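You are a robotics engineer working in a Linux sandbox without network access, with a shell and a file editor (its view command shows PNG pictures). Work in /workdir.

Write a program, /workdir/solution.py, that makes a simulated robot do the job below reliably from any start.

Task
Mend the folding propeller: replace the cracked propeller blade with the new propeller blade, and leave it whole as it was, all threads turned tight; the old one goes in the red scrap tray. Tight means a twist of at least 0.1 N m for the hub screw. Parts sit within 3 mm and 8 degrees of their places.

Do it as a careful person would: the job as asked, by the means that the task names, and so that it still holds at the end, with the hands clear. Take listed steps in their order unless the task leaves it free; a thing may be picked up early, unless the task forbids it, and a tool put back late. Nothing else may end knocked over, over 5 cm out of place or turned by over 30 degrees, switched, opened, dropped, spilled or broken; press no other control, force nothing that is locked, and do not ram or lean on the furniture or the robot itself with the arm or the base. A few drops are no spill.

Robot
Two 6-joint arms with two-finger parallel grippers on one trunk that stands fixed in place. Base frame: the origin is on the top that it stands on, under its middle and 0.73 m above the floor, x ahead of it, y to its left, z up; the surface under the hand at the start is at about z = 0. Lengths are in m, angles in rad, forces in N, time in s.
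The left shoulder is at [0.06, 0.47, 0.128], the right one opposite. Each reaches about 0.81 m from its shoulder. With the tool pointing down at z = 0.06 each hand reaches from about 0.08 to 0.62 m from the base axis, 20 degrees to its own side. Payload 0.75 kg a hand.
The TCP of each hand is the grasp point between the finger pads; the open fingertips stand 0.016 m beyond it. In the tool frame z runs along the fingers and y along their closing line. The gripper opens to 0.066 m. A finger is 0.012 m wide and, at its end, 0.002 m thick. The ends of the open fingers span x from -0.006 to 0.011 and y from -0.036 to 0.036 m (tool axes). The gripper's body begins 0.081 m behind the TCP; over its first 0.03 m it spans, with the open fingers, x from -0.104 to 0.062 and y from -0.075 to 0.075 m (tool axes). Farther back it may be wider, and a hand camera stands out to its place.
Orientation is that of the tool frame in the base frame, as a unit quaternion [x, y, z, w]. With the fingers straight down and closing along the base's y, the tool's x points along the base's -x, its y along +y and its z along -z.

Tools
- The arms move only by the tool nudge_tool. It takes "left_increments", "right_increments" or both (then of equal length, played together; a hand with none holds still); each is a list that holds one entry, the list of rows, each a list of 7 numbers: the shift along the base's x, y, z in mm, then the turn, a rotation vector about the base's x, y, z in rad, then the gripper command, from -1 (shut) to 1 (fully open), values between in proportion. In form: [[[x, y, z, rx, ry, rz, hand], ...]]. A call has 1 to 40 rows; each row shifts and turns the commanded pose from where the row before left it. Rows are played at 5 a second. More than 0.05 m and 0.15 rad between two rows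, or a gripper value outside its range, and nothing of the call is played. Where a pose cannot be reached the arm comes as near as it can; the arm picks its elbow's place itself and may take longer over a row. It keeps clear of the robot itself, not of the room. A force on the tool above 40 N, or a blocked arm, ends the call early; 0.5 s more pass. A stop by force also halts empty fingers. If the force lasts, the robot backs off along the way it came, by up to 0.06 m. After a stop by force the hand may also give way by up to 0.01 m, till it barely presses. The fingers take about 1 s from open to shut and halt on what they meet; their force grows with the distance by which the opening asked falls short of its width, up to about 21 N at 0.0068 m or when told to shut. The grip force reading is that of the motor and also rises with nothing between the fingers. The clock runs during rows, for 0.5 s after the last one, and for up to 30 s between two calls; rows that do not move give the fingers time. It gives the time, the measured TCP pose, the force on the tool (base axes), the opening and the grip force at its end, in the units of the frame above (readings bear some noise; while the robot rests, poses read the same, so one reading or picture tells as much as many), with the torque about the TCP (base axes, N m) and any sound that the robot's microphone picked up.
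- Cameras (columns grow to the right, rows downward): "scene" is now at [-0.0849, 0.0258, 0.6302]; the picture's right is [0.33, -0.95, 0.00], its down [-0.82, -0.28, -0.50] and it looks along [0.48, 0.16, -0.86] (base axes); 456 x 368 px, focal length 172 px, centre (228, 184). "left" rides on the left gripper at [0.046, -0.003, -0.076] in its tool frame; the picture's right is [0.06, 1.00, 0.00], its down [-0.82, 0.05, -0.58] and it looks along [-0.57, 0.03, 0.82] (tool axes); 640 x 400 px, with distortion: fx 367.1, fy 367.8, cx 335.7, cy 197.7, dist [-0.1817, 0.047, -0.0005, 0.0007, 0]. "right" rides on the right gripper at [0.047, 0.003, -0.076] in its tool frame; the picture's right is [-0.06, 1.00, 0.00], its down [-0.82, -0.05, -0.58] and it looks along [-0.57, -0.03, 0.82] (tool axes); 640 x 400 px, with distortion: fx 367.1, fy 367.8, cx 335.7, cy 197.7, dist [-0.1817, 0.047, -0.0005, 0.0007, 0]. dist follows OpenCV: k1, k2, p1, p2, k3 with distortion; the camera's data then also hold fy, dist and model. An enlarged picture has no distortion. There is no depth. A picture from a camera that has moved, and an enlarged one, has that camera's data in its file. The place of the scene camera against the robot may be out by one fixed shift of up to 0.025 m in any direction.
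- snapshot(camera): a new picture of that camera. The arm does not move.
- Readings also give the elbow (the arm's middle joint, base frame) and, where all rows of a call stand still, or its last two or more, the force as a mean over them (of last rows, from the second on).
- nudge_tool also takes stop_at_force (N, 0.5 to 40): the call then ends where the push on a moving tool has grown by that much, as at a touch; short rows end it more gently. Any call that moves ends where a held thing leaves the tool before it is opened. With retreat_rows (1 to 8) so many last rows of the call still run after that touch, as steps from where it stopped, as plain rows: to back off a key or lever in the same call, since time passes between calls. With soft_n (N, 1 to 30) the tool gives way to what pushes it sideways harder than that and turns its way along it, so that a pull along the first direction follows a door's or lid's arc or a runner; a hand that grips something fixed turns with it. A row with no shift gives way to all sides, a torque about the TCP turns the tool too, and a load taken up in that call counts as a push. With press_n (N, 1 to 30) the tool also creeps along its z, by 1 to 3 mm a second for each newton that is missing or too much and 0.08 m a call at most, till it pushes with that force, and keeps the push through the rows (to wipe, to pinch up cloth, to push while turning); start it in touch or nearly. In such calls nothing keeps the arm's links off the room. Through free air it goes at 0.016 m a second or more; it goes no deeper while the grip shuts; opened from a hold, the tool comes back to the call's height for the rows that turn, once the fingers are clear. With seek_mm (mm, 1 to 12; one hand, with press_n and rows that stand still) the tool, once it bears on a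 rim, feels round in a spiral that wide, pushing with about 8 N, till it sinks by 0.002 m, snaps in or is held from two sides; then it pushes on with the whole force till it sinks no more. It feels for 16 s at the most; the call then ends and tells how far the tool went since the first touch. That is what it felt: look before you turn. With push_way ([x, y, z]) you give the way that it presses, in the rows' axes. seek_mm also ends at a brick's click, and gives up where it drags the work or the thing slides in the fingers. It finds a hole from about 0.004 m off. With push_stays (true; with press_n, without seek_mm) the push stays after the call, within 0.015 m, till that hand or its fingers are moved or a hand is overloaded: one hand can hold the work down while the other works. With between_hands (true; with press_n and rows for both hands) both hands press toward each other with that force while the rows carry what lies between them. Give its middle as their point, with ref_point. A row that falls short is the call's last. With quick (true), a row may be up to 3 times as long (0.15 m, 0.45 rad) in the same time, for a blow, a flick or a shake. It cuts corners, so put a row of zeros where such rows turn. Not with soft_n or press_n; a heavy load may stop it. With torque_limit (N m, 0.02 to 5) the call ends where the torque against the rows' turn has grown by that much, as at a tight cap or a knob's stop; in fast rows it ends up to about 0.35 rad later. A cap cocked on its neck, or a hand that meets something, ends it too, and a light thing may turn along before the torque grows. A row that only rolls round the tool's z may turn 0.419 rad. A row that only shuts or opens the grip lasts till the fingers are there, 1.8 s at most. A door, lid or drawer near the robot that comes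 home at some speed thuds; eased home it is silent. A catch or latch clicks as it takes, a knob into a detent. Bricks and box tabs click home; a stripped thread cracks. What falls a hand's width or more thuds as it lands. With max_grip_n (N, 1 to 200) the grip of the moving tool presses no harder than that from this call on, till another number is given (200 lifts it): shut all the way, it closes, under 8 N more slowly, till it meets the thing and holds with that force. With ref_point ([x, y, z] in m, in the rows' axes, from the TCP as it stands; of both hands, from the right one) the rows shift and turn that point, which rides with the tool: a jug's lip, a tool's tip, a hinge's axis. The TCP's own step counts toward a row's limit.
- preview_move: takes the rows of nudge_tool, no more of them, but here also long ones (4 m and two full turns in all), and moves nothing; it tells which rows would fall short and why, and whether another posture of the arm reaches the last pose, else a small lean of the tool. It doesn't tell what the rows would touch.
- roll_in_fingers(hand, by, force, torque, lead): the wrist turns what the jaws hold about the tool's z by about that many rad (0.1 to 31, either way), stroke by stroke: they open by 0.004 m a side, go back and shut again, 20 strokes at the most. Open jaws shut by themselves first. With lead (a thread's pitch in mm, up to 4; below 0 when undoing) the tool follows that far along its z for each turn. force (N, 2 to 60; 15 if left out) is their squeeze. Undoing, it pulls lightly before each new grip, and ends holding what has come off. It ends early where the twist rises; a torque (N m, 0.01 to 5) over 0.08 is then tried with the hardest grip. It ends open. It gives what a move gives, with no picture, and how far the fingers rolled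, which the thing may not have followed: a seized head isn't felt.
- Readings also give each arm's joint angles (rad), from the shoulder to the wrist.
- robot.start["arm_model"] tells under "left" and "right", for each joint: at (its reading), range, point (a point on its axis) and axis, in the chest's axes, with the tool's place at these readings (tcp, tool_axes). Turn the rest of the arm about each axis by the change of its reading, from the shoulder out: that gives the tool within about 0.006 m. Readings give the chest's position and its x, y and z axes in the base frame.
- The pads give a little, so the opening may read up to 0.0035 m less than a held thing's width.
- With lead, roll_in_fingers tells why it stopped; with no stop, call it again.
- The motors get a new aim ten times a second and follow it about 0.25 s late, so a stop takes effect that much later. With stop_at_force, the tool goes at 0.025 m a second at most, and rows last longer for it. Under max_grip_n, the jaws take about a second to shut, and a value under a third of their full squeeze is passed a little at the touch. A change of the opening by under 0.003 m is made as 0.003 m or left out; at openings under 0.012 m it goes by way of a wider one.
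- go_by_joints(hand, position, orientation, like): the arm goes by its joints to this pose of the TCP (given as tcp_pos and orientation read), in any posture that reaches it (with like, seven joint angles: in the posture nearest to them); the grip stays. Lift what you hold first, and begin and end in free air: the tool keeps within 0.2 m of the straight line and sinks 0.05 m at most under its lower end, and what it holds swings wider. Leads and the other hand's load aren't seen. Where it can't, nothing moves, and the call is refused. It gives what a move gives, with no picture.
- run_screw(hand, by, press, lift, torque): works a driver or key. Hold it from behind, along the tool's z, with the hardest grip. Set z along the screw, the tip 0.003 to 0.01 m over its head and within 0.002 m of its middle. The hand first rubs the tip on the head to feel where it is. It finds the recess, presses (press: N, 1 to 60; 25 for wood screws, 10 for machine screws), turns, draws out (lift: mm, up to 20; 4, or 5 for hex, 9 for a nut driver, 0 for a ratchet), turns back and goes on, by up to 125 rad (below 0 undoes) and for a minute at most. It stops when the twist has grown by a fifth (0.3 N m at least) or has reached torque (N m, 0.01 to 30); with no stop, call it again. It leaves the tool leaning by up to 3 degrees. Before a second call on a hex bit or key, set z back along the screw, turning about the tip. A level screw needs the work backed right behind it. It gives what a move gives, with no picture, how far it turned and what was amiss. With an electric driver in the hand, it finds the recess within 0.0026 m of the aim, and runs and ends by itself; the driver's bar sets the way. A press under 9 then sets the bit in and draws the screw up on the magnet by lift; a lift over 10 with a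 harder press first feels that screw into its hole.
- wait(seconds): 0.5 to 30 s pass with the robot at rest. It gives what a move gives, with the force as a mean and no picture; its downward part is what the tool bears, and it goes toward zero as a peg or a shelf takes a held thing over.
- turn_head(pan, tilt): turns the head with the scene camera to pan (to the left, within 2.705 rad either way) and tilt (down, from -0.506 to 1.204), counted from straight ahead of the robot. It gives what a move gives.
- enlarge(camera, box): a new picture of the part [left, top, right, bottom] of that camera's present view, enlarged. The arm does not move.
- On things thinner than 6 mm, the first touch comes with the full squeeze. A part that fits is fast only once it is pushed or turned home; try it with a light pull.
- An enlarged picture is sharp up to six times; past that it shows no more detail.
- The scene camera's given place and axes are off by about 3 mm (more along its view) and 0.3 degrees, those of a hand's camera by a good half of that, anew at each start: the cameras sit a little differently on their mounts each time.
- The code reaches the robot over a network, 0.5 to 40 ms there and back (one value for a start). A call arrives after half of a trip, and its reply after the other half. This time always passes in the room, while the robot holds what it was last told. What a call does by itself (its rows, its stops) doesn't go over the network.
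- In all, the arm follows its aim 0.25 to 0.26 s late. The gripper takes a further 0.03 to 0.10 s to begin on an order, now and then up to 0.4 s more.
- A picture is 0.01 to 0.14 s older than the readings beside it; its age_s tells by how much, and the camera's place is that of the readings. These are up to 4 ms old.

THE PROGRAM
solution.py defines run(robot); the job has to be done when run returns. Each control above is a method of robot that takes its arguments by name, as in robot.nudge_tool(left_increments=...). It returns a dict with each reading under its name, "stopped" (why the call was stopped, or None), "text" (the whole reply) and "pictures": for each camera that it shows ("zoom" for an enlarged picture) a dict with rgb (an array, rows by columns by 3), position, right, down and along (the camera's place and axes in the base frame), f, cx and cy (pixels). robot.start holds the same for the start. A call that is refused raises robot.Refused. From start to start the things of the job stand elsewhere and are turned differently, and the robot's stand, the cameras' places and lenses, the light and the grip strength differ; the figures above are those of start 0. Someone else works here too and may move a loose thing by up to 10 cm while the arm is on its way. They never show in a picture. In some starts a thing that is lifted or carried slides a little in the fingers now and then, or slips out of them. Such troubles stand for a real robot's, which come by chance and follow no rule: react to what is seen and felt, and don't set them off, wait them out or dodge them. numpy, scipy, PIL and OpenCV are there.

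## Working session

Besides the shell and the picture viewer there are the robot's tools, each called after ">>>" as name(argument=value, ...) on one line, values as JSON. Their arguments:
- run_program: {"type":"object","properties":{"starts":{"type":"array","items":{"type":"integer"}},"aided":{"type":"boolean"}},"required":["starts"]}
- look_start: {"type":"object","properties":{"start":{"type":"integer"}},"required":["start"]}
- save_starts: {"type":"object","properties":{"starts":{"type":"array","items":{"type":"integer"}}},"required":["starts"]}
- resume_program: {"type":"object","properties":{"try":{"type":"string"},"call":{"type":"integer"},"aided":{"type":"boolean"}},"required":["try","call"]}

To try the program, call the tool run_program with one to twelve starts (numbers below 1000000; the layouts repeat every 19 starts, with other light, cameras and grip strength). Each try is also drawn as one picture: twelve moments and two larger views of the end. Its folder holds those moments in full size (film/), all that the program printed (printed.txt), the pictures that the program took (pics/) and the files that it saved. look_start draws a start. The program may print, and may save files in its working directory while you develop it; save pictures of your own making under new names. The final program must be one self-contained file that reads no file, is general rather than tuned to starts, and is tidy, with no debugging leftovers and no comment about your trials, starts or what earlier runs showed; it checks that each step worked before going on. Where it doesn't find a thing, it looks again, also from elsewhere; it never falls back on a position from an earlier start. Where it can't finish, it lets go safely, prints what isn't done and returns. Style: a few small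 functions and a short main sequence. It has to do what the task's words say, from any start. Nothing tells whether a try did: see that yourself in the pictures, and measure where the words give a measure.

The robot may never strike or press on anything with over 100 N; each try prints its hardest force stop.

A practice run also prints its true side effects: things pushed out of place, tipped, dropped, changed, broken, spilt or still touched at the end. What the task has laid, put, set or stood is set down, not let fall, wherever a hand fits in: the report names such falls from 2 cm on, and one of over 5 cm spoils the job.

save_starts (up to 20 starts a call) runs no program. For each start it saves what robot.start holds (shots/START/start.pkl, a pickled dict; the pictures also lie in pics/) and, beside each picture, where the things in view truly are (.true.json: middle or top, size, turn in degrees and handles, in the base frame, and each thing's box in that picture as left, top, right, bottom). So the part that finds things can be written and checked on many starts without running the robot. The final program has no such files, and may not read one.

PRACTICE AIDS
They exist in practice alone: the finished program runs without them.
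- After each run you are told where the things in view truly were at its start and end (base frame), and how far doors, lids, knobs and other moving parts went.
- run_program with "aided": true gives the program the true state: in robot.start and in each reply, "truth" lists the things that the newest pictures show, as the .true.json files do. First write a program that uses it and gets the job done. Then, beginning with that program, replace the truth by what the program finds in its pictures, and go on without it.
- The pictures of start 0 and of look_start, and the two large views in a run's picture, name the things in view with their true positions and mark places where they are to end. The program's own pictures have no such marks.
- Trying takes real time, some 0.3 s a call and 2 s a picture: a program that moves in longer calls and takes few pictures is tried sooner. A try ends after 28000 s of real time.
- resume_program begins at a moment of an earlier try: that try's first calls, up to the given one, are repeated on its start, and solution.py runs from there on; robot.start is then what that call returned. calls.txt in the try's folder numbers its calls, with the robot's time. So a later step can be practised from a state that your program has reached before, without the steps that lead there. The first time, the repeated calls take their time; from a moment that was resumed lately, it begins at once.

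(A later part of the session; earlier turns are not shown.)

>>> run_program(starts=[57,58,60,61,62,63,64,68,70,71,73,74], aided=true)

```text
start 57: the program ran to its end; ended at 620 s after 491 calls; force stops 0; side effects: none; picture: runs/098_start57/film.png
truly, at the start (base frame, m): propeller blade middle [0.305, 0.096, 0.067], turned 90.0 degrees; propeller blade middle [0.125, 0.093, 0.005], turned -66.0 degrees; hub plate middle [0.305, 0.0, 0.08], turned -90.0 degrees; spinner cap middle [0.305, 0.0, 0.094], turned -90.0 degrees; cracked propeller blade middle [0.305, -0.096, 0.067], turned -90.0 degrees; scrap top [0.42, 0.22, 0.004], turned -90.0 degrees; red scrap tray middle [0.42, 0.22, 0.011], turned -90.0 degrees; screw block middle [0.43, 0.017, 0.004], turned -120.0 degrees; cross screwdriver middle [0.115, -0.178, 0.015], turned 106.0 degrees; propeller leaflet middle [0.589, 0.02, 0.133], turned -89.0 degrees; gimbal yoke middle [0.57, -0.33, 0.033], turned -92.0 degrees; camera lens middle [0.41, 0.455, 0.015], turned -90.0 degrees; lens cap middle [0.225, 0.455, 0.006], turned -90.0 degrees
truly, at the end (base frame, m): propeller blade middle [0.305, 0.096, 0.067], turned 90.0 degrees; propeller blade middle [0.125, 0.093, 0.005], turned -66.0 degrees; hub plate middle [0.442, -0.396, 0.008], turned -92.0 degrees; hub screw middle [0.442, -0.379, 0.008], turned 63.0 degrees; hub screw middle [0.441, -0.415, 0.008], turned 51.0 degrees; spinner cap middle [0.411, -0.297, 0.018], turned -89.0 degrees; cracked propeller blade middle [0.418, 0.227, 0.009], turned 89.0 degrees; scrap top [0.42, 0.22, 0.004], turned -90.0 degrees; lens cap middle [0.225, 0.455, 0.006], turned -90.0 degrees; camera lens middle [0.41, 0.455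, 0.015], turned -90.0 degrees; red scrap tray middle [0.42, 0.22, 0.011], turned -90.0 degrees; large silver thumb nut middle [0.225, 0.53, 0.007], turned -90.0 degrees; cross screwdriver middle [0.115, -0.178, 0.015], turned 106.0 degrees; survey camera middle [0.41, 0.565, 0.022], turned -90.0 degrees; gimbal yoke middle [0.57, -0.33, 0.033], turned -92.0 degrees; pan motor middle [0.225, 0.605, 0.01], turned -90.0 degrees
Stopped, as the new blade cannot be brought into reach. Not done: set the new blade on its pin; put the hub plate back; turn the screws tight; push the spinner cap on

start 58: the program ran to its end; ended at 1319 s after 1045 calls; force stops 0; side effects: none; picture: runs/098_start58/film.png
truly, at the start (base frame, m): propeller blade middle [0.355, 0.046, 0.067], turned 90.0 degrees; propeller blade middle [0.194, 0.057, 0.005], turned -133.0 degrees; hub plate middle [0.355, -0.05, 0.08], turned -90.0 degrees; spinner cap middle [0.355, -0.05, 0.094], turned -90.0 degrees; cracked propeller blade middle [0.355, -0.146, 0.067], turned -90.0 degrees; scrap top [0.47, 0.17, 0.004], turned -90.0 degrees; screw block middle [0.423, -0.137, 0.004], turned -96.0 degrees; red scrap tray middle [0.47, 0.17, 0.011], turned -90.0 degrees; cross screwdriver middle [0.173, -0.236, 0.015], turned 78.0 degrees; propeller leaflet middle [0.639, -0.084, 0.133], turned -92.0 degrees; lens cap middle [0.275, 0.405, 0.006], turned -90.0 degrees; camera lens middle [0.46, 0.405, 0.015], turned -90.0 degrees; gimbal yoke middle [0.62, -0.38, 0.033], turned -92.0 degrees; large silver thumb nut middle [0.275, 0.48, 0.007], turned -90.0 degrees
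truly, at the end (base frame, m): propeller blade middle [0.356, 0.046, 0.067], turned 89.0 degrees; propeller blade middle [0.354, -0.146, 0.067], turned -91.0 degrees; hub plate middle [0.355, -0.05, 0.08], turned -88.0 degrees; spinner cap middle [0.355, -0.05, 0.094], turned -90.0 degrees; cracked propeller blade middle [0.47, 0.175, 0.009], turned -90.0 degrees; scrap top [0.47, 0.17, 0.004], turned -90.0 degrees; lens cap middle [0.275, 0.405, 0.006], turned -90.0 degrees; large silver thumb nut middle [0.275, 0.48, 0.007], turned -90.0 degrees; cross screwdriver middle [0.173, -0.236, 0.015], turned 78.0 degrees; camera lens middle [0.46, 0.405, 0.015], turned -90.0 degrees; pan motor middle [0.275, 0.555, 0.01], turned -90.0 degrees; screw block middle [0.423, -0.137, 0.004], turned -96.0 degrees; survey camera middle [0.46, 0.515, 0.022], turned -90.0 degrees; red scrap tray middle [0.47, 0.17, 0.011], turned -90.0 degrees; gimbal yoke middle [0.62, -0.38, 0.033], turned -92.0 degrees; gimbal mounting plate middle [0.36, 0.68, 0.024], turned -90.0 degrees

start 60: the program ran to its end; ended at 1373 s after 1087 calls; force stops 0; side effects: none; picture: runs/098_start60/film.png
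truly, at the start (base frame, m): propeller blade middle [0.255, 0.046, 0.067], turned 90.0 degrees; propeller blade middle [0.19, 0.233, 0.005], turned -125.0 degrees; hub plate middle [0.255, -0.05, 0.08], turned -90.0 degrees; spinner cap middle [0.255, -0.05, 0.094], turned -90.0 degrees; cracked propeller blade middle [0.255, -0.146, 0.067], turned -90.0 degrees; scrap top [0.347, 0.028, 0.004], turned -89.0 degrees; red scrap tray middle [0.347, 0.028, 0.011], turned -89.0 degrees; propeller leaflet middle [0.519, 0.016, 0.133], turned -92.0 degrees; screw block middle [0.347, -0.211, 0.004], turned -62.0 degrees; cross screwdriver middle [0.115, -0.156, 0.015], turned 61.0 degrees; camera lens middle [0.36, 0.405, 0.015], turned -90.0 degrees; gimbal yoke middle [0.52, -0.38, 0.033], turned -92.0 degrees; lens cap middle [0.175, 0.405, 0.006], turned -90.0 degrees
truly, at the end (base frame, m): propeller blade middle [0.255, 0.046, 0.067], turned 90.0 degrees; propeller blade middle [0.254, -0.146, 0.067], turned -91.0 degrees; hub plate middle [0.256, -0.05, 0.08], turned -88.0 degrees; spinner cap middle [0.255, -0.05, 0.094], turned -90.0 degrees; cracked propeller blade middle [0.347, 0.031, 0.009], turned 91.0 degrees; scrap top [0.347, 0.028, 0.004], turned -89.0 degrees; camera lens middle [0.36, 0.405, 0.015], turned -90.0 degrees; screw block middle [0.347, -0.21, 0.004], turned -62.0 degrees; lens cap middle [0.175, 0.405, 0.006], turned -90.0 degrees; survey camera middle [0.36, 0.515, 0.022], turned -90.0 degrees; large silver thumb nut middle [0.175, 0.48, 0.007], turned -90.0 degrees; gimbal yoke middle [0.52, -0.38, 0.033], turned -92.0 degrees; cross screwdriver middle [0.115, -0.156, 0.015], turned 61.0 degrees; pan motor middle [0.175, 0.555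, 0.01], turned -90.0 degrees; red scrap tray middle [0.347, 0.028, 0.011], turned -89.0 degrees; propeller leaflet middle [0.519, 0.016, 0.133], turned -92.0 degrees

start 61: the program ran to its end; ended at 1287 s after 1019 calls; force stops 0; side effects: none; picture: runs/098_start61/film.png
truly, at the start (base frame, m): propeller blade middle [0.355, -0.054, 0.067], turned 90.0 degrees; propeller blade middle [0.162, -0.085, 0.005], turned -46.0 degrees; hub plate middle [0.355, -0.15, 0.08], turned -90.0 degrees; spinner cap middle [0.355, -0.15, 0.094], turned -90.0 degrees; cracked propeller blade middle [0.355, -0.246, 0.067], turned -90.0 degrees; scrap top [0.47, 0.07, 0.004], turned -90.0 degrees; survey camera middle [0.46, 0.415, 0.022], turned -90.0 degrees; pan motor middle [0.275, 0.455, 0.01], turned -90.0 degrees; cross screwdriver middle [0.269, -0.349, 0.015], turned 114.0 degrees; gimbal mounting plate middle [0.36, 0.58, 0.024], turned -90.0 degrees; large silver thumb nut middle [0.275, 0.38, 0.007], turned -90.0 degrees; screw block middle [0.462, -0.307, 0.004], turned -124.0 degrees; camera lens middle [0.46, 0.305, 0.015], turned -90.0 degrees; gimbal leaflet middle [0.631, 0.58, 0.133], turned -90.0 degrees; lens cap middle [0.275, 0.305, 0.006], turned -90.0 degrees; propeller leaflet middle [0.635, -0.139, 0.133], turned -92.0 degrees
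truly, at the end (base frame, m): propeller blade middle [0.355, -0.054, 0.067], turned 90.0 degrees; propeller blade middle [0.354, -0.246, 0.067], turned -90.0 degrees; hub plate middle [0.355, -0.15, 0.08], turned -87.0 degrees; spinner cap middle [0.355, -0.15, 0.094], turned -92.0 degrees; cracked propeller blade middle [0.468, 0.076, 0.009], turned -91.0 degrees; scrap top [0.47, 0.07, 0.004], turned -90.0 degrees; cross screwdriver middle [0.269, -0.349, 0.015], turned 114.0 degrees; lens cap middle [0.275, 0.305, 0.006], turned -90.0 degrees; large silver thumb nut middle [0.275, 0.38, 0.007], turned -90.0 degrees; pan motor middle [0.275, 0.455, 0.01], turned -90.0 degrees; camera lens middle [0.46, 0.305, 0.015], turned -90.0 degrees; screw block middle [0.462, -0.307, 0.004], turned -124.0 degrees; survey camera middle [0.46, 0.415, 0.022], turned -90.0 degrees; gimbal mounting plate middle [0.36, 0.58, 0.024], turned -90.0 degrees; red scrap tray middle [0.47, 0.07, 0.011], turned -90.0 degrees; propeller leaflet middle [0.635, -0.139, 0.133], turned -92.0 degrees

start 62: the program ran to its end; ended at 1506 s after 1185 calls; force stops 0; side effects: none; picture: runs/098_start62/film.png
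truly, at the start (base frame, m): propeller blade middle [0.305, 0.046, 0.067], turned 90.0 degrees; propeller blade middle [0.061, 0.144, 0.005], turned 33.0 degrees; hub plate middle [0.305, -0.05, 0.08], turned -90.0 degrees; spinner cap middle [0.305, -0.05, 0.094], turned -90.0 degrees; cracked propeller blade middle [0.305, -0.146, 0.067], turned -90.0 degrees; scrap top [0.42, 0.17, 0.004], turned -90.0 degrees; screw block middle [0.402, -0.201, 0.004], turned -113.0 degrees; red scrap tray middle [0.42, 0.17, 0.011], turned -90.0 degrees; cross screwdriver middle [0.134, -0.133, 0.015], turned 118.0 degrees; propeller leaflet middle [0.594, -0.029, 0.133], turned -90.0 degrees; camera lens middle [0.41, 0.405, 0.015], turned -90.0 degrees; gimbal yoke middle [0.57, -0.38, 0.033], turned -92.0 degrees; lens cap middle [0.225, 0.405, 0.006], turned -90.0 degrees
truly, at the end (base frame, m): propeller blade middle [0.305, 0.046, 0.067], turned 90.0 degrees; propeller blade middle [0.304, -0.146, 0.067], turned -91.0 degrees; hub plate middle [0.305, -0.05, 0.08], turned -87.0 degrees; spinner cap middle [0.305, -0.05, 0.094], turned -90.0 degrees; cracked propeller blade middle [0.42, 0.174, 0.009], turned 89.0 degrees; scrap top [0.42, 0.17, 0.004], turned -90.0 degrees; lens cap middle [0.225, 0.405, 0.006], turned -90.0 degrees; camera lens middle [0.41, 0.405, 0.015], turned -90.0 degrees; screw block middle [0.402, -0.201, 0.004], turned -113.0 degrees; large silver thumb nut middle [0.225, 0.48, 0.007], turned -90.0 degrees; survey camera middle [0.41, 0.515, 0.022], turned -90.0 degrees; red scrap tray middle [0.42, 0.17, 0.011], turned -90.0 degrees; pan motor middle [0.225, 0.555, 0.01], turned -90.0 degrees; cross screwdriver middle [0.134, -0.133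, 0.015], turned 118.0 degrees; gimbal yoke middle [0.57, -0.38, 0.033], turned -92.0 degrees; gimbal mounting plate middle [0.31, 0.68, 0.024], turned -90.0 degrees
Trying again: the new blade is not where it was
Trying again: the spinner cap does not go onto the hub in this grip

start 63: the program ran to its end; ended at 1360 s after 1059 calls; force stops 0; side effects: none; picture: runs/098_start63/film.png
truly, at the start (base frame, m): propeller blade middle [0.305, 0.046, 0.067], turned 90.0 degrees; propeller blade middle [0.142, 0.074, 0.005], turned -128.0 degrees; hub plate middle [0.305, -0.05, 0.08], turned -90.0 degrees; spinner cap middle [0.305, -0.05, 0.094], turned -90.0 degrees; cracked propeller blade middle [0.305, -0.146, 0.067], turned -90.0 degrees; scrap top [0.42, 0.17, 0.004], turned -90.0 degrees; red scrap tray middle [0.42, 0.17, 0.011], turned -90.0 degrees; cross screwdriver middle [0.156, -0.258, 0.015], turned 79.0 degrees; screw block middle [0.386, -0.032, 0.004], turned -77.0 degrees; propeller leaflet middle [0.581, 0.012, 0.133], turned -88.0 degrees; camera lens middle [0.41, 0.405, 0.015], turned -90.0 degrees; lens cap middle [0.225, 0.405, 0.006], turned -90.0 degrees; gimbal yoke middle [0.57, -0.38, 0.033], turned -92.0 degrees; large silver thumb nut middle [0.225, 0.48, 0.007], turned -90.0 degrees; survey camera middle [0.41, 0.515, 0.022], turned -90.0 degrees
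truly, at the end (base frame, m): propeller blade middle [0.305, 0.046, 0.067], turned 90.0 degrees; propeller blade middle [0.304, -0.146, 0.067], turned -91.0 degrees; hub plate middle [0.305, -0.05, 0.08], turned -87.0 degrees; spinner cap middle [0.305, -0.05, 0.094], turned -90.0 degrees; cracked propeller blade middle [0.422, 0.171, 0.009], turned 89.0 degrees; scrap top [0.42, 0.17, 0.004], turned -90.0 degrees; lens cap middle [0.225, 0.405, 0.006], turned -90.0 degrees; camera lens middle [0.41, 0.405, 0.015], turned -90.0 degrees; cross screwdriver middle [0.156, -0.258, 0.015], turned 79.0 degrees; large silver thumb nut middle [0.225, 0.48, 0.007], turned -90.0 degrees; survey camera middle [0.41, 0.515, 0.022], turned -90.0 degrees; red scrap tray middle [0.42, 0.17, 0.011], turned -90.0 degrees; pan motor middle [0.225, 0.555, 0.01], turned -90.0 degrees; gimbal yoke middle [0.57, -0.38, 0.033], turned -92.0 degrees; screw block middle [0.386, -0.032, 0.004], turned -77.0 degrees; gimbal mounting plate middle [0.31, 0.68, 0.024], turned -90.0 degrees

start 64: the program ran to its end; ended at 1337 s after 1072 calls; force stops 0; side effects: none; picture: runs/098_start64/film.png
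truly, at the start (base frame, m): propeller blade middle [0.355, 0.046, 0.067], turned 90.0 degrees; propeller blade middle [0.173, 0.041, 0.005], turned -155.0 degrees; hub plate middle [0.355, -0.05, 0.08], turned -90.0 degrees; spinner cap middle [0.355, -0.05, 0.094], turned -90.0 degrees; cracked propeller blade middle [0.355, -0.146, 0.067], turned -90.0 degrees; scrap top [0.47, 0.17, 0.004], turned -90.0 degrees; screw block middle [0.459, -0.202, 0.004], turned -71.0 degrees; cross screwdriver middle [0.176, -0.215, 0.015], turned 52.0 degrees; red scrap tray middle [0.47, 0.17, 0.011], turned -90.0 degrees; propeller leaflet middle [0.637, -0.043, 0.133], turned -91.0 degrees; lens cap middle [0.275, 0.405, 0.006], turned -90.0 degrees; camera lens middle [0.46, 0.405, 0.015], turned -90.0 degrees
truly, at the end (base frame, m): propeller blade middle [0.354, 0.046, 0.067], turned 90.0 degrees; propeller blade middle [0.354, -0.146, 0.067], turned -91.0 degrees; hub plate middle [0.356, -0.05, 0.08], turned -88.0 degrees; spinner cap middle [0.355, -0.05, 0.094], turned -90.0 degrees; cracked propeller blade middle [0.47, 0.171, 0.009], turned -90.0 degrees; scrap top [0.47, 0.17, 0.004], turned -90.0 degrees; lens cap middle [0.275, 0.405, 0.006], turned -90.0 degrees; large silver thumb nut middle [0.275, 0.48, 0.007], turned -90.0 degrees; camera lens middle [0.46, 0.405, 0.015], turned -90.0 degrees; cross screwdriver middle [0.176, -0.215, 0.015], turned 52.0 degrees; screw block middle [0.459, -0.202, 0.004], turned -71.0 degrees; pan motor middle [0.275, 0.555, 0.01], turned -90.0 degrees; survey camera middle [0.46, 0.515, 0.022], turned -90.0 degrees; red scrap tray middle [0.47, 0.17, 0.011], turned -90.0 degrees; gimbal yoke middle [0.62, -0.38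, 0.033], turned -92.0 degrees; gimbal mounting plate middle [0.36, 0.68, 0.024], turned -90.0 degrees
Trying again: the spinner cap does not go onto the hub in this grip

start 68: the program ran to its end; ended at 1352 s after 1064 calls; force stops 0; side effects: none; picture: runs/098_start68/film.png
truly, at the start (base frame, m): propeller blade middle [0.355, 0.046, 0.067], turned 90.0 degrees; propeller blade middle [0.185, 0.105, 0.005], turned 28.0 degrees; hub plate middle [0.355, -0.05, 0.08], turned -90.0 degrees; spinner cap middle [0.355, -0.05, 0.094], turned -90.0 degrees; cracked propeller blade middle [0.355, -0.146, 0.067], turned -90.0 degrees; scrap top [0.47, 0.17, 0.004], turned -90.0 degrees; cross screwdriver middle [0.24, -0.141, 0.015], turned 92.0 degrees; screw block middle [0.461, -0.139, 0.004], turned -57.0 degrees; red scrap tray middle [0.47, 0.17, 0.011], turned -90.0 degrees; propeller leaflet middle [0.64, 0.068, 0.133], turned -89.0 degrees; lens cap middle [0.275, 0.405, 0.006], turned -90.0 degrees; camera lens middle [0.46, 0.405, 0.015], turned -90.0 degrees; large silver thumb nut middle [0.275, 0.48, 0.007], turned -90.0 degrees; gimbal yoke middle [0.62, -0.38, 0.033], turned -92.0 degrees
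truly, at the end (base frame, m): propeller blade middle [0.355, 0.046, 0.067], turned 90.0 degrees; propeller blade middle [0.353, -0.146, 0.067], turned -91.0 degrees; hub plate middle [0.355, -0.05, 0.08], turned -87.0 degrees; spinner cap middle [0.355, -0.05, 0.094], turned -93.0 degrees; cracked propeller blade middle [0.47, 0.175, 0.009], turned -90.0 degrees; scrap top [0.47, 0.17, 0.004], turned -90.0 degrees; lens cap middle [0.275, 0.405, 0.006], turned -90.0 degrees; large silver thumb nut middle [0.275, 0.48, 0.007], turned -90.0 degrees; camera lens middle [0.46, 0.405, 0.015], turned -90.0 degrees; cross screwdriver middle [0.24, -0.141, 0.015], turned 92.0 degrees; pan motor middle [0.275, 0.555, 0.01], turned -90.0 degrees; survey camera middle [0.46, 0.515, 0.022], turned -90.0 degrees; red scrap tray middle [0.47, 0.17, 0.011], turned -90.0 degrees; screw block middle [0.461, -0.139, 0.004], turned -57.0 degrees; gimbal yoke middle [0.62, -0.38, 0.033], turned -92.0 degrees; gimbal mounting plate middle [0.36, 0.68, 0.024], turned -90.0 degrees
Trying again: the spinner cap is not where it was

start 70: the program ran to its end; ended at 1272 s after 987 calls; force stops 0; side effects: none; picture: runs/098_start70/film.png
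truly, at the start (base frame, m): propeller blade middle [0.355, -0.004, 0.067], turned 90.0 degrees; propeller blade middle [0.309, 0.201, 0.005], turned -4.0 degrees; hub plate middle [0.355, -0.1, 0.08], turned -90.0 degrees; spinner cap middle [0.355, -0.1, 0.094], turned -90.0 degrees; cracked propeller blade middle [0.355, -0.196, 0.067], turned -90.0 degrees; scrap top [0.47, 0.12, 0.004], turned -90.0 degrees; red scrap tray middle [0.47, 0.12, 0.011], turned -90.0 degrees; cross screwdriver middle [0.23, -0.281, 0.015], turned 114.0 degrees; screw block middle [0.485, -0.187, 0.004], turned -80.0 degrees; gimbal yoke middle [0.62, -0.43, 0.033], turned -92.0 degrees; lens cap middle [0.275, 0.355, 0.006], turned -90.0 degrees; propeller leaflet middle [0.639, -0.095, 0.133], turned -91.0 degrees; camera lens middle [0.46, 0.355, 0.015], turned -90.0 degrees; large silver thumb nut middle [0.275, 0.43, 0.007], turned -90.0 degrees
truly, at the end (base frame, m): propeller blade middle [0.356, -0.004, 0.067], turned 89.0 degrees; propeller blade middle [0.354, -0.196, 0.067], turned -91.0 degrees; hub plate middle [0.355, -0.1, 0.08], turned -88.0 degrees; spinner cap middle [0.355, -0.1, 0.094], turned -90.0 degrees; cracked propeller blade middle [0.471, 0.118, 0.009], turned -90.0 degrees; scrap top [0.47, 0.12, 0.004], turned -90.0 degrees; lens cap middle [0.275, 0.355, 0.006], turned -90.0 degrees; cross screwdriver middle [0.23, -0.281, 0.015], turned 114.0 degrees; large silver thumb nut middle [0.275, 0.43, 0.007], turned -90.0 degrees; camera lens middle [0.46, 0.355, 0.015], turned -90.0 degrees; pan motor middle [0.275, 0.505, 0.01], turned -90.0 degrees; survey camera middle [0.46, 0.465, 0.022], turned -90.0 degrees; screw block middle [0.485,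 -0.187, 0.004], turned -80.0 degrees; red scrap tray middle [0.47, 0.12, 0.011], turned -90.0 degrees; gimbal mounting plate middle [0.36, 0.63, 0.024], turned -90.0 degrees; gimbal yoke middle [0.62, -0.43, 0.033], turned -92.0 degrees

start 71: the program ran to its end; ended at 1257 s after 1003 calls; force stops 0; side effects: none; picture: runs/098_start71/film.png
truly, at the start (base frame, m): propeller blade middle [0.355, -0.004, 0.067], turned 90.0 degrees; propeller blade middle [0.179, 0.052, 0.005], turned 30.0 degrees; hub plate middle [0.355, -0.1, 0.08], turned -90.0 degrees; spinner cap middle [0.355, -0.1, 0.094], turned -90.0 degrees; cracked propeller blade middle [0.355, -0.196, 0.067], turned -90.0 degrees; scrap top [0.47, 0.12, 0.004], turned -90.0 degrees; red scrap tray middle [0.47, 0.12, 0.011], turned -90.0 degrees; cross screwdriver middle [0.126, -0.173, 0.015], turned 122.0 degrees; lens cap middle [0.275, 0.355, 0.006], turned -90.0 degrees; camera lens middle [0.46, 0.355, 0.015], turned -90.0 degrees; propeller leaflet middle [0.637, -0.055, 0.133], turned -90.0 degrees; screw block middle [0.507, -0.134, 0.004], turned -90.0 degrees; large silver thumb nut middle [0.275, 0.43, 0.007], turned -90.0 degrees
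truly, at the end (base frame, m): propeller blade middle [0.355, -0.004, 0.067], turned 90.0 degrees; propeller blade middle [0.353, -0.196, 0.067], turned -91.0 degrees; hub plate middle [0.355, -0.1, 0.08], turned -88.0 degrees; spinner cap middle [0.355, -0.1, 0.094], turned -91.0 degrees; cracked propeller blade middle [0.473, 0.123, 0.009], turned -90.0 degrees; scrap top [0.47, 0.12, 0.004], turned -90.0 degrees; lens cap middle [0.275, 0.355, 0.006], turned -90.0 degrees; large silver thumb nut middle [0.275, 0.43, 0.007], turned -90.0 degrees; camera lens middle [0.46, 0.355, 0.015], turned -90.0 degrees; pan motor middle [0.275, 0.505, 0.01], turned -90.0 degrees; survey camera middle [0.46, 0.465, 0.022], turned -90.0 degrees; cross screwdriver middle [0.126, -0.173, 0.015], turned 122.0 degrees; red scrap tray middle [0.47, 0.12, 0.011], turned -90.0 degrees; screw block middle [0.507, -0.134, 0.004], turned -90.0 degrees; gimbal mounting plate middle [0.36, 0.63, 0.024], turned -90.0 degrees; gimbal yoke middle [0.62, -0.43, 0.033], turned -92.0 degrees
Trying again: the cracked blade has left the fingers

start 73: the program ran to its end; ended at 969 s after 774 calls; force stops 1, the hardest at 43 N; side effects: none; picture: runs/098_start73/film.png
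truly, at the start (base frame, m): propeller blade middle [0.355, 0.046, 0.067], turned 90.0 degrees; propeller blade middle [0.175, 0.003, 0.005], turned -171.0 degrees; hub plate middle [0.355, -0.05, 0.08], turned -90.0 degrees; spinner cap middle [0.355, -0.05, 0.094], turned -90.0 degrees; cracked propeller blade middle [0.355, -0.146, 0.067], turned -90.0 degrees; scrap top [0.424, 0.05, 0.004], turned -90.0 degrees; red scrap tray middle [0.424, 0.05, 0.011], turned -90.0 degrees; screw block middle [0.433, -0.214, 0.004], turned -109.0 degrees; cross screwdriver middle [0.229, -0.258, 0.015], turned 85.0 degrees; propeller leaflet middle [0.626, 0.082, 0.133], turned -86.0 degrees; lens cap middle [0.275, 0.405, 0.006], turned -90.0 degrees; camera lens middle [0.46, 0.405, 0.015], turned -90.0 degrees; large silver thumb nut middle [0.275, 0.48, 0.007], turned -90.0 degrees
truly, at the end (base frame, m): propeller blade middle [0.355, 0.046, 0.067], turned 90.0 degrees; propeller blade middle [0.347, -0.151, 0.067], turned -82.0 degrees; hub plate middle [0.453, -0.186, 0.015], turned -65.0 degrees; hub screw middle [0.444, -0.171, 0.008], turned -29.0 degrees; hub screw middle [0.461, -0.202, 0.008], turned 43.0 degrees; spinner cap middle [0.415, -0.347, 0.018], turned -88.0 degrees; cracked propeller blade middle [0.424, 0.046, 0.009], turned -91.0 degrees; scrap top [0.424, 0.05, 0.004], turned -91.0 degrees; lens cap middle [0.275, 0.405, 0.006], turned -90.0 degrees; cross screwdriver middle [0.229, -0.258, 0.015], turned 85.0 degrees; large silver thumb nut middle [0.275, 0.48, 0.007], turned -90.0 degrees; camera lens middle [0.46, 0.405, 0.015], turned -90.0 degrees; screw block middle [0.434, -0.214, 0.004], turned -108.0 degrees; pan motor middle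 [0.275, 0.555, 0.01], turned -90.0 degrees; survey camera middle [0.46, 0.515, 0.022], turned -90.0 degrees; red scrap tray middle [0.424, 0.05, 0.011], turned -91.0 degrees
Trying again: the right arm was held up on its way: stopped in row 28 (right hand): the held thing left the tool; the commanded pose is now the measured one
Trying again: the new blade does not sit on the hub
Stopped, as the new blade was not found. Not done: set the new blade on its pin; put the hub plate back; turn the screws tight; push the spinner cap on

start 74: the program ran to its end; ended at 1381 s after 1099 calls; force stops 0; side effects: none; picture: runs/098_start74/film.png
truly, at the start (base frame, m): propeller blade middle [0.305, -0.004, 0.067], turned 90.0 degrees; propeller blade middle [0.061, 0.107, 0.005], turned 178.0 degrees; hub plate middle [0.305, -0.1, 0.08], turned -90.0 degrees; spinner cap middle [0.305, -0.1, 0.094], turned -90.0 degrees; cracked propeller blade middle [0.305, -0.196, 0.067], turned -90.0 degrees; scrap top [0.42, 0.12, 0.004], turned -90.0 degrees; red scrap tray middle [0.42, 0.12, 0.011], turned -90.0 degrees; propeller leaflet middle [0.58, -0.067, 0.133], turned -90.0 degrees; screw block middle [0.408, -0.122, 0.004], turned -104.0 degrees; gimbal yoke middle [0.57, -0.43, 0.033], turned -92.0 degrees; cross screwdriver middle [0.142, -0.205, 0.015], turned 65.0 degrees; camera lens middle [0.41, 0.355, 0.015], turned -90.0 degrees; lens cap middle [0.225, 0.355, 0.006], turned -90.0 degrees
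truly, at the end (base frame, m): propeller blade middle [0.305, -0.004, 0.067], turned 90.0 degrees; propeller blade middle [0.304, -0.196, 0.067], turned -91.0 degrees; hub plate middle [0.305, -0.1, 0.08], turned -88.0 degrees; spinner cap middle [0.305, -0.1, 0.094], turned -90.0 degrees; cracked propeller blade middle [0.42, 0.12, 0.009], turned -90.0 degrees; scrap top [0.42, 0.12, 0.004], turned -90.0 degrees; lens cap middle [0.225, 0.355, 0.006], turned -90.0 degrees; camera lens middle [0.41, 0.355, 0.015], turned -90.0 degrees; large silver thumb nut middle [0.225, 0.43, 0.007], turned -90.0 degrees; survey camera middle [0.41, 0.465, 0.022], turned -90.0 degrees; pan motor middle [0.225, 0.505, 0.01], turned -90.0 degrees; cross screwdriver middle [0.142, -0.205, 0.015], turned 65.0 degrees; screw block middle [0.408, -0.122, 0.004], turned -104.0 degrees; red scrap tray middle [0.42, 0.12, 0.011], turned -90.0 degrees; gimbal yoke middle [0.57, -0.43, 0.033], turned -92.0 degrees; gimbal mounting plate middle [0.31, 0.63, 0.024], turned -90.0 degrees
```

```bash
cd /workdir; grep -H -E 'ON BLOCK|mat end' runs/098_*/log.txt | tr -s ' ' | cut -c10-170; echo; awk '/===== fit_blade/,0' runs/098_start73/log.txt | grep -v agree | tr -s ' ' | cut -c1-170 | head -70
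```

```text
start57/log.txt:mat end 484.0 [486, 492, 497, 505, 532, 535, 543, 549]
start58/log.txt:mat end 532.0 [501, 505, 517, 526, 529, 540, 552, 554]
start58/log.txt:ON BLOCK [31.3 10.8] [(437, -107, 15, -51, 0)] [(425, -94, 8, 80, 0), (448, -121, 8, 106, 0)]
start60/log.txt:mat end 416.0 [413, 420, 426, 431, 457, 463, 470, 474]
start60/log.txt:ON BLOCK [29.3 8.8] [(341, -180, 15, -17, 0)] [(323, -175, 8, 149, 0), (358, -185, 8, 124, 0)]
start61/log.txt:mat end 528.0 [516, 520, 524, 538, 564, 565, 573, 582]
start61/log.txt:ON BLOCK [28.6 8.4] [(439, -326, 15, -79, 0)] [(435, -308, 8, 76, 0), (442, -343, 8, 79, 0)]
start62/log.txt:mat end 492.0 [468, 478, 483, 486, 509, 520, 525, 526]
start62/log.txt:ON BLOCK [29.9 9. ] [(382, -225, 15, -71, 0)] [(375, -208, 8, 103, 0), (388, -242, 8, 108, 0)]
start63/log.txt:mat end 476.0 [457, 466, 472, 482, 489, 503, 510, 513]
start63/log.txt:ON BLOCK [29.5 9.9] [(383, -63, 15, -33, 0)] [(367, -54, 8, 131, 0), (398, -73, 8, 121, 0)]
start64/log.txt:mat end 540.0 [535, 546, 547, 555, 571, 586, 587, 591]
start64/log.txt:ON BLOCK [30.3 9.1] [(441, -176, 15, 63, 0)] [(434, -193, 8, -122, 0), (449, -160, 8, -119, 0)]
start68/log.txt:mat end 548.0 [523, 527, 532, 544, 571, 572, 580, 588]
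start68/log.txt:ON BLOCK [29.8 9.2] [(437, -119, 15, 75, 0)] [(433, -137, 8, -141, 0), (441, -102, 8, -105, 0)]
start70/log.txt:mat end 548.0 [575, 581, 590, 601, 603, 618, 627, 629]
start70/log.txt:ON BLOCK [30.5 5.8] [(474, -158, 15, 53, 0)] [(463, -173, 8, -163, 0), (484, -144, 8, -166, 0)]
start71/log.txt:mat end 544.0 [598, 598, 617, 617, 629, 630, 649, 649]
start71/log.txt:ON BLOCK [30. 9.] [(498, -164, 15, -48, 0)] [(485, -151, 8, 108, 0), (511, -176, 8, 102, 0)]
start73/log.txt:mat end 564.0 [515, 527, 528, 535, 553, 567, 569, 572]
start73/log.txt:ON BLOCK [32.5 9.4] [(453, -186, 15, -65, 0)] [(444, -171, 8, -29, 0), (461, -202, 8, 43, 0)]
start74/log.txt:mat end 480.0 [485, 494, 498, 508, 517, 533, 537, 540]
start74/log.txt:ON BLOCK [29.1 9.2] [(392, -148, 15, -60, 0)] [(382, -133, 8, 76, 0), (401, -163, 8, 109, 0)]

===== fit_blade 692.1
 TRUTH ('cracked', [(424, 46, 9, -91, 0)]) ('blade', [(354, 46, 67, 91, 0), (175, 3, 5, -171, 0), (424, 46, 9, -91, 0)]) ('hub plate', [(453, -186, 15, -65, 0)]) ('hub sc
 fit50 new blade True 91 114 rel [-7. 1.5 -0.9 0. 0.1 -0.9] at [ 256.8 25.4 0. -0. -0. -169.9]
 fit51 new blade True 96 141 rel [ 3.6 0.5 -0.6 -0. -0.2 0.3] at [ 257.2 22. 0. -0. -0. -170.2]
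 fit52 new blade True 83 179 rel [ 1.9 -0.1 -0.3 0. -0.3 0.3] at [ 257.6 20.1 0. -0. -0. -170.6]
at r t708 [-0.5 -1.7 -0.9 -0.3 0.1 0.1] F [ 6.9 13.8 3.3] gap 35.0 
shut r t710 [-0.4 -1.5 -0.9 -0.2 0.1 0.1] F [-1.9 -2.3 -0.8] gap 23.7 
up r t712 [-1. -0.9 -6.3 -0.5 0.4 -0. ] F [ 6.4 17.3 -1.4] gap 23.7 
 fit53 new blade True 66 147 rel [-0.1 -0.1 0.1 3.6 1.5 -2.4] at [362. -64.1 93.2 3.1 2.7 -87.7]
 fit54 new blade True 87 155 rel [-0. 0. -0.1 0.1 -0. 0. ] at [362.3 -63.6 93.9 3.3 2.7 -87.7]
in hand new blade [-0.4 0.1 -0.9 0.1 -3.8 -2.7] gap 23.4 [(354, 46, 67, 91, 0), (359, -143, 90, -88, 6), (424, 46, 9, -91, 0)]
 fit55 new blade False 18 154 rel [ 0. -0. 0. 0. 0. 0.] at [362.3 -63.6 93.9 3.3 2.7 -87.7]
 fit56 propeller jig True 17 18 rel [ 1.1 -4.8 -0.2 0.7 0.2 -0. ] at [361.8 -45.1 0.2 -0.2 -0.1 -0.2]
 fit57 new blade True 51 77 rel [-0. 0. -0. 0.1 0. -0. ] at [361.1 -66.7 96.7 2.7 2.4 -87.8]
 fit58 propeller jig False 18 238 rel [ 0. -0. 0. 0. -0. 0.] at [361.8 -45.1 0.2 -0.2 -0.1 -0.2]
 fit59 new blade False 22 154 rel [0. 0. 0. 0. 0. 0.] at [368. -63.7 78.8 0.5 -0.5 -90.6]
 fit60 propeller jig True 25 29 rel [ 0.7 -1.7 0.3 0.2 0.1 0. ] at [361.8 -45.2 0.2 -0.2 -0.1 -0.2]
 fit61 new blade True 69 109 rel [ 0. 0.1 -0. 0.1 -0. -0. ] at [367. -64.3 80.1 0.4 -0.3 -90.7]
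 fit62 propeller jig False 20 237 rel [ 0. 0. 0. 0. -0. -0.] at [361.8 -45.2 0.2 -0.2 -0.1 -0.2]
in [ 4.7 -1.4 12. 0. -0.5 -0. ] [-8.3, -12.0, 1.9] [(362, -141, 77, -90, 0), (424, 46, 9, -91, 0)]
 fit63 new blade True 73 145 rel [ 0. -0.1 0.1 1.4 0.5 -0.8] at [365.1 -64.3 77.8 1.2 0.7 -89.5]
 fit64 propeller jig True 33 42 rel [-0.2 -0.3 0.2 0. -0. -0. ] at [361.8 -45.1 0.2 -0.2 -0.1 -0.2]
 fit65 new blade True 53 107 rel [ 0.1 0.9 0.2 0.3 -0. -0. ] at [365.6 -65.5 78.6 1.5 0.9 -89.5]
 fit66 propeller jig False 25 235 rel [ 0. 0. 0. 0. -0. -0.] at [361.8 -45.2 0.2 -0.2 -0.1 -0.2]
in [ 3.7 -2.6 11.6 1.8 -1.2 -0.3] [-6.8, -12.7, 0.3] [(360, -142, 77, -91, 0), (424, 46, 9, -91, 0)]
 fit67 new blade True 89 145 rel [ 0. -0. 0. -0.2 0.3 -0.2] at [364.4 -66. 77.6 -0.2 -0.6 -90.2]
 fit68 propeller jig True 23 32 rel [ 0.4 -0.9 0. 0.1 0. 0. ] at [361.7 -45.2 0.2 -0.2 -0.1 -0.2]
 fit69 new blade True 46 107 rel [ 0.1 0.8 0.2 0.2 -0. -0. ] at [363.9 -66.3 79.2 0. -0.5 -90.1]
 fit70 propeller jig False 16 233 rel [ 0. -0. 0. 0. -0. -0.] at [361.7 -45.2 0.2 -0.2 -0.1 -0.2]
in [ 4.5 -1.5 11.1 0.4 -1.2 -0.4] [-7.8, -16.7, 0.1] [(365, -141, 77, -88, 0), (424, 46, 9, -91, 0)]
 fit71 new blade True 65 141 rel [-0.1 2.2 -1.6 0.4 -0.5 0.6] at [366.4 -64.7 79. 1.5 -0.7 -91.6]
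 fit72 new blade True 82 146 rel [-0. 0. -0.1 -0. 0. -0. ] at [366.7 -64.2 79.5 1.6 -0.7 -91.5]
in hand new blade [-3. 0.3 -4.4 0.1 -6.1 -3.2] gap 22.7 [(354, 46, 67, 91, 0), (367, -141, 81, -86, 1), (424, 46, 9, -91, 0)]
 fit73 new blade False 6 149 rel [-0. -0. 0. -0. -0. -0.] at [366.7 -64.1 79.5 1.6 -0.7 -91.5]
 fit74 propeller jig True 18 33 rel [ 0.3 -0.8 0. 0.1 0. 0. ] at [361.7 -45.2 0.2 -0.2 -0.1 -0.2]
 fit75 new blade True 64 89 rel [-0. 0. 0. -0. 0. -0.] at [366.5 -64.5 79.9 1.5 -0.7 -91.6]
 fit76 propeller jig False 30 238 rel [ 0. 0. 0. 0. -0. -0.] at [361.7 -45.2 0.2 -0.2 -0.1 -0.2]
 fit77 new blade False 6 149 rel [0. 0. 0. 0. 0. 0.] at [365.6 -64.7 77.6 0.3 -0.6 -90.5]
 fit78 propeller jig True 21 30 rel [ 0. -0.6 0.1 0.1 0. -0. ] at [361.7 -45.2 0.2 -0.2 -0.1 -0.2]
 fit79 new blade True 69 100 rel [ 0. 0. -0. -0. -0. -0.] at [365.5 -65. 78.1 0.2 -0.7 -90.5]
 fit80 propeller jig False 26 233 rel [ 0. 0. 0. -0. 0. -0.] at [361.7 -45.2 0.2 -0.2 -0.1 -0.2]
in [ 4.6 -0.2 9.8 0.7 -0.5 -0.3] [-2.2, -8.4, 4.0] [(372, -140, 79, -83, 4), (424, 46, 9, -91, 0)]
 fit81 new blade False 5 149 rel [ 0. 0. 0. -0. -0. -0.] at [363.3 -64. 73.2 -0.6 -0.4 -90.5]
 fit82 propeller jig True 20 43 rel [-0.2 -0.3 0.2 0. -0. -0. ] at [361.7 -45.3 0.2 -0.2 -0.1 -0.2]
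 fit83 new blade True 18 96 rel [-0. -0. 0. 0. -0. -0.] at [363.8 -64.3 73.5 -0.5 -0.6 -90.4]
 fit84 propeller jig False 33 233 rel [ 0. 0. 0. -0. 0. -0.] at [361.7 -45.3 0.2 -0.2 -0.1 -0.2]
in [ 1.7 -1.4 9.9 0.4 -0. -0.3] [4.9, 0.4, 4.3] [(369, -142, 79, -83, 3), (424, 46, 9, -91, 0)]
 fit85 new blade False 3 149 rel [ 0. 0. 0. -0. -0. -0.] at [361.3 -64.5 77.5 -0.3 -0.4 -90.3]
 fit86 propeller jig True 10 34 rel [ 0. 0.1 -0. -0. 0. -0. ] at [361.7 -45.3 0.2 -0.2 -0.1 -0.2]
 fit87 new blade True 21 98 rel [-0. -0. 0. 0.1 -0. -0. ] at [361.2 -64.5 76.4 -0.3 -0.3 -90.3]
 fit88 propeller jig False 23 231 rel [ 0. -0. 0. -0. 0. -0.] at [361.7 -45.3 0.2 -0.2 -0.1 -0.2]
in [ 2.7 0.2 9. 0.8 -0.2 0.1] [5.2, -0.1, 4.9] [(370, -141, 79, -82, 3), (424, 46, 9, -91, 0)]
 fit89 new blade True 65 140 rel [ 0.1 4.6 -2.1 -0.1 0.5 -0.6] at [365.1 -64.1 79.6 1. 0.1 -89.4]
 fit90 new blade True 91 137 rel [-0. 0. -0.1 0.1 -0. -0. ] at [364.8 -64.4 79. 0.9 0.1 -89.4]
in hand new blade [-5.1 0.5 -9.1 0.2 -6. -3.9] gap 22.7 [(354, 46, 67, 91, 0), (371, -141, 81, -82, 2), (424, 46, 9, -91, 0)]
 fit91 new blade False 9 162 rel [ 0. -0. 0. -0. -0. -0.] at [364.9 -64.3 80. 1.1 0.2 -89.4]
 fit92 propeller jig True 26 29 rel [ 0.1 -0.5 0.1 0.1 0. -0. ] at [361.7 -45.3 0.2 -0.2 -0.1 -0.2]
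 fit93 new blade True 61 75 rel [ 0. 0. -0. 0.1 -0. 0. ] at [365. -64.1 80.3 1.2 0.2 -89.5]
 fit94 propeller jig False 21 247 rel [ 0. 0. 0. -0. 0. -0.] at [361.7 -45.3 0.2 -0.2 -0.1 -0.2]
 fit95 new blade False 3 162 rel [ 0. 0. 0. -0. -0. -0.] at [365.2 -64.8 79.2 0.2 -0.2 -90.6]
 fit96 propeller jig True 11 26 rel [ 0.5 -0.7 0.1 0.1 0.1 0. ] at [361.7 -45.3 0.2 -0.2 -0.1 -0.2]
 fit97 new blade True 58 76 rel [ 0. 0.1 -0. 0.1 -0. -0. ] at [364.7 -65.2 79.8 0.2 -0.1 -90.7]
 fit98 propeller jig False 33 244 rel [ 0. 0. 0. 0. 0. -0.] at [361.7 -45.3 0.2 -0.2 -0.1 -0.2]
in [ 3.3 0.4 12.7 0.9 -1. -0.1] [-5.0, -16.8, 4.9] [(364, -141, 79, -88, 2), (424, 46, 9, -91, 0)]
 fit99 new blade True 35 117 rel [ 0. -0.3 0.2 4.1 0.2 -1.1] at [361.7 -62.9 74.8 3.3 2.9 -89.1]
 fit100 propeller jig True 29 68 rel [-0.1 -0.7 0.1 0.1 -0. -0. ] at [361.7 -45.3 0.2 -0.2 -0.1 -0.2]
 fit101 new blade False 12 79 rel [-0. 0. -0. -0. -0. -0.] at [361.7 -63.2 75.3 3.3 2.8 -89.1]
 fit102 propeller jig False 23 245 rel [ 0. 0. 0. 0. 0. -0.] at [361.7 -45.3 0.2 -0.2 -0.1 -0.2]
in [-2.3 2. 13. 1.6 -1.4 0.6] [-7.7, -22.3, 5.0] [(342, -142, 76, -99, 1), (424, 46, 9, -91, 0)]
 fit103 new blade False 0 105 rel [ 0. 0. 0. -0. -0. -0.] at [355. -58.6 74. -0.2 0. -89.5]
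```

```bash
cd /workdir && for s in 62 64; do echo == $s; awk '/===== fit_cap/,0' runs/098_start$s/log.txt | grep -E '^in |seated|snap|jig|Trying' | grep -v TRUTH | tr -s ' ' | cut -c1-150; done; for s in 58 60 61 63 68 70 71 74; do awk '/===== fit_cap/,0' runs/098_start$s/log.txt | grep -E '^in \[' | tr -s ' ' | cut -c1-150; done; W=150 ./lg 098 57 'hand over|carry|edge|locate'
```

```text
== 62
in hand spinner cap [ 0.4 -0.1 -0.2 0.1 -0.5 0.1] gap 27.7 [(306, -50, 119, -91, 0)]
 fit121 propeller jig True 73 87 rel [ 0.3 0.1 -1.8 0.1 0.1 0. ] at [300.2 -51.7 0.2 0. -0.1 -0.2]
 fit123 propeller jig True 72 97 rel [ 0.1 -0.6 -0.5 0.1 0. -0. ] at [300.2 -51.7 0.2 0. -0.1 -0.2]
in [-0.5 -0.1 6.9 -0.3 -0.2 -0.4] [-0.1, -1.1, -1.4] [(304, -50, 100, -91, 1)]
in hand spinner cap [ 0.2 -0.1 -0. 0. -0.6 0.1] gap 27.7 [(304, -49, 109, -91, 1)]
 fit126 propeller jig True 69 98 rel [ 0. 0. -0.1 0. 0. 0. ] at [300.2 -51.7 0.2 0. -0.1 -0.2]
 fit128 propeller jig True 62 113 rel [-0.1 0.1 0.1 -0. -0. 0. ] at [300.2 -51.7 0.2 0. -0.1 -0.2]
in [-0.1 -0. 6.2 0.2 -0.7 0.1] [-3.7, -8.3, -5.2] [(304, -51, 100, -90, 1)]
in hand spinner cap [ 0.3 -0.1 -0.2 0. -0.5 0.1] gap 27.7 [(422, -348, 48, -91, 1)]
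Trying again: the spinner cap does not go onto the hub in this grip
in hand spinner cap [-1.1 0.1 -1.6 0. -0.2 0. ] gap 27.7 [(306, -52, 122, -90, 0)]
 fit137 propeller jig True 74 94 rel [ 0. -0.3 -1.5 0.1 0. -0. ] at [300.3 -51.8 0.2 0. -0.1 -0.2]
 fit139 propeller jig True 72 127 rel [ 0.4 -0.9 -0.1 0.1 0. -0. ] at [300.3 -51.8 0.2 0. -0.1 -0.2]
in [ 0.2 -0.1 3.1 0.6 -0.1 -0.2] [1.9, 3.7, 1.5] [(305, -51, 95, -90, 1)]
 !! right t1495.1 snap
seated [ 1.3 0.3 0.7 1.6 -0.7 -0.3] [-1.3, -1.7, 16.9] [(305, -50, 94, -90, 0)]
== 64
in hand spinner cap [ 0.3 -0. 0.2 -0. -0.9 -0.2] gap 27.6 [(357, -50, 121, -91, 0)]
 fit92 propeller jig True 65 95 rel [-0.2 -0.7 -1.5 0.1 0. -0. ] at [359. -53.1 -0.1 -0. -0.1 -0.2]
 fit94 propeller jig True 59 115 rel [-0.5 -1. -0.2 0.1 -0.1 -0.1] at [359. -53.1 -0.1 -0. -0.1 -0.2]
in [ 0.8 0.6 7.1 0.8 -0.2 -0. ] [1.2, 0.6, 0.6] [(354, -50, 100, -90, 1)]
in hand spinner cap [ 0.1 0. 0.4 -0.1 -0.9 -0.3] gap 27.6 [(354, -51, 107, -91, 1)]
 fit97 propeller jig True 55 113 rel [ 0.6 -0.3 -0.2 0. 0.1 0. ] at [359. -53.1 -0.1 -0. -0.1 -0.2]
 fit99 propeller jig True 73 129 rel [ 0.1 -0.8 -0.1 0.1 -0. -0. ] at [359. -53.1 -0.1 -0. -0.1 -0.2]
in [ 1.7 -0.8 5.9 0.1 -0.3 -0.1] [-6.7, -9.8, -4.4] [(355, -50, 98, -91, 1)]
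in hand spinner cap [ 0.3 0.1 0.2 -0.2 -0.7 -0.4] gap 27.6 [(420, -345, 48, -90, 1)]
Trying again: the spinner cap does not go onto the hub in this grip
in hand spinner cap [-0.7 0.1 -0.2 0. -0.6 -0.1] gap 27.6 [(355, -51, 120, -90, 1)]
 fit108 propeller jig True 63 110 rel [-0. -1.7 -0.7 0.2 -0. -0.1] at [358.9 -53.1 -0.1 -0. -0.1 -0.1]
 fit110 propeller jig True 71 126 rel [-0.3 -1. -0.2 0.1 -0.1 -0.1] at [358.9 -53.1 -0.1 -0. -0.1 -0.1]
in [1.3 0.3 4.1 0.7 0.1 0.2] [6.7, 10.0, 2.8] [(355, -50, 95, -90, 1)]
 !! right t1326.8 snap
seated [ 1.7 0.8 2.2 1.7 -0.6 0.2] [-0.8, -0.4, 14.2] [(355, -50, 94, -90, 0)]
in [ 0.7 -0.5 3.4 0.3 0. -0. ] [-4.7, -6.8, -6.0] [(355, -50, 96, -90, 0)]
in [ 1. 0.2 3.5 0.2 0. -0.3] [-2.4, -2.5, -2.1] [(255, -50, 95, -90, 0)]
in [ 0.8 0.2 4.6 0.3 0.2 -0. ] [-3.7, -4.6, -3.5] [(355, -150, 98, -92, 1)]
in [ 1.7 -0.4 3.4 0.1 0.3 -0.5] [-1.2, -2.3, -1.6] [(305, -50, 95, -90, 0)]
in [ 1.2 -0.3 3. -0.1 -0.2 -0.3] [9.4, 12.6, 4.2] [(355, -50, 95, -93, 1)]
in [ 1.4 -0.2 3.6 0.2 -0.1 -0. ] [-1.5, -0.6, -3.2] [(355, -101, 96, -90, 1)]
in [ 0.9 -0.5 3.9 -0. 0.5 -0.1] [-1.6, -1.6, -0.8] [(355, -100, 95, -91, 0)]
in [ 0.8 -0.7 3. 0. -0. 0. ] [3.7, 6.1, 0.6] [(305, -101, 96, -90, 0)]
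locate propeller jig 0.96 [286. 2. 0. 0. 0. 0.5]
locate scrap tray 1.00 [402. 220. 0. 0. 0. -89.8]
locate new blade 1.00 [ 74. 166. 0. 0. 0. -65.7]
carry spinner cap right [ 0. 0. 33. 0. 0. 0.] to [ 400. -300. 0. 0. 0. -0.6]
locate screw block 0.60 [417.4 14.7 0. 0. 0. 66.7]
carry hub plate right [ 1.5 0. 22. 0. 0. 0. ] to [ 430. -400. 0. 0. 0. 89.5]
locate scrap tray 1.00 [411.2 218.8 0. 0. 0. 84.7]
carry cracked blade left [-0. 0. 19. 0. 0. 0.] to [414.1 143.3 4. -0. 0. 90.2]
```

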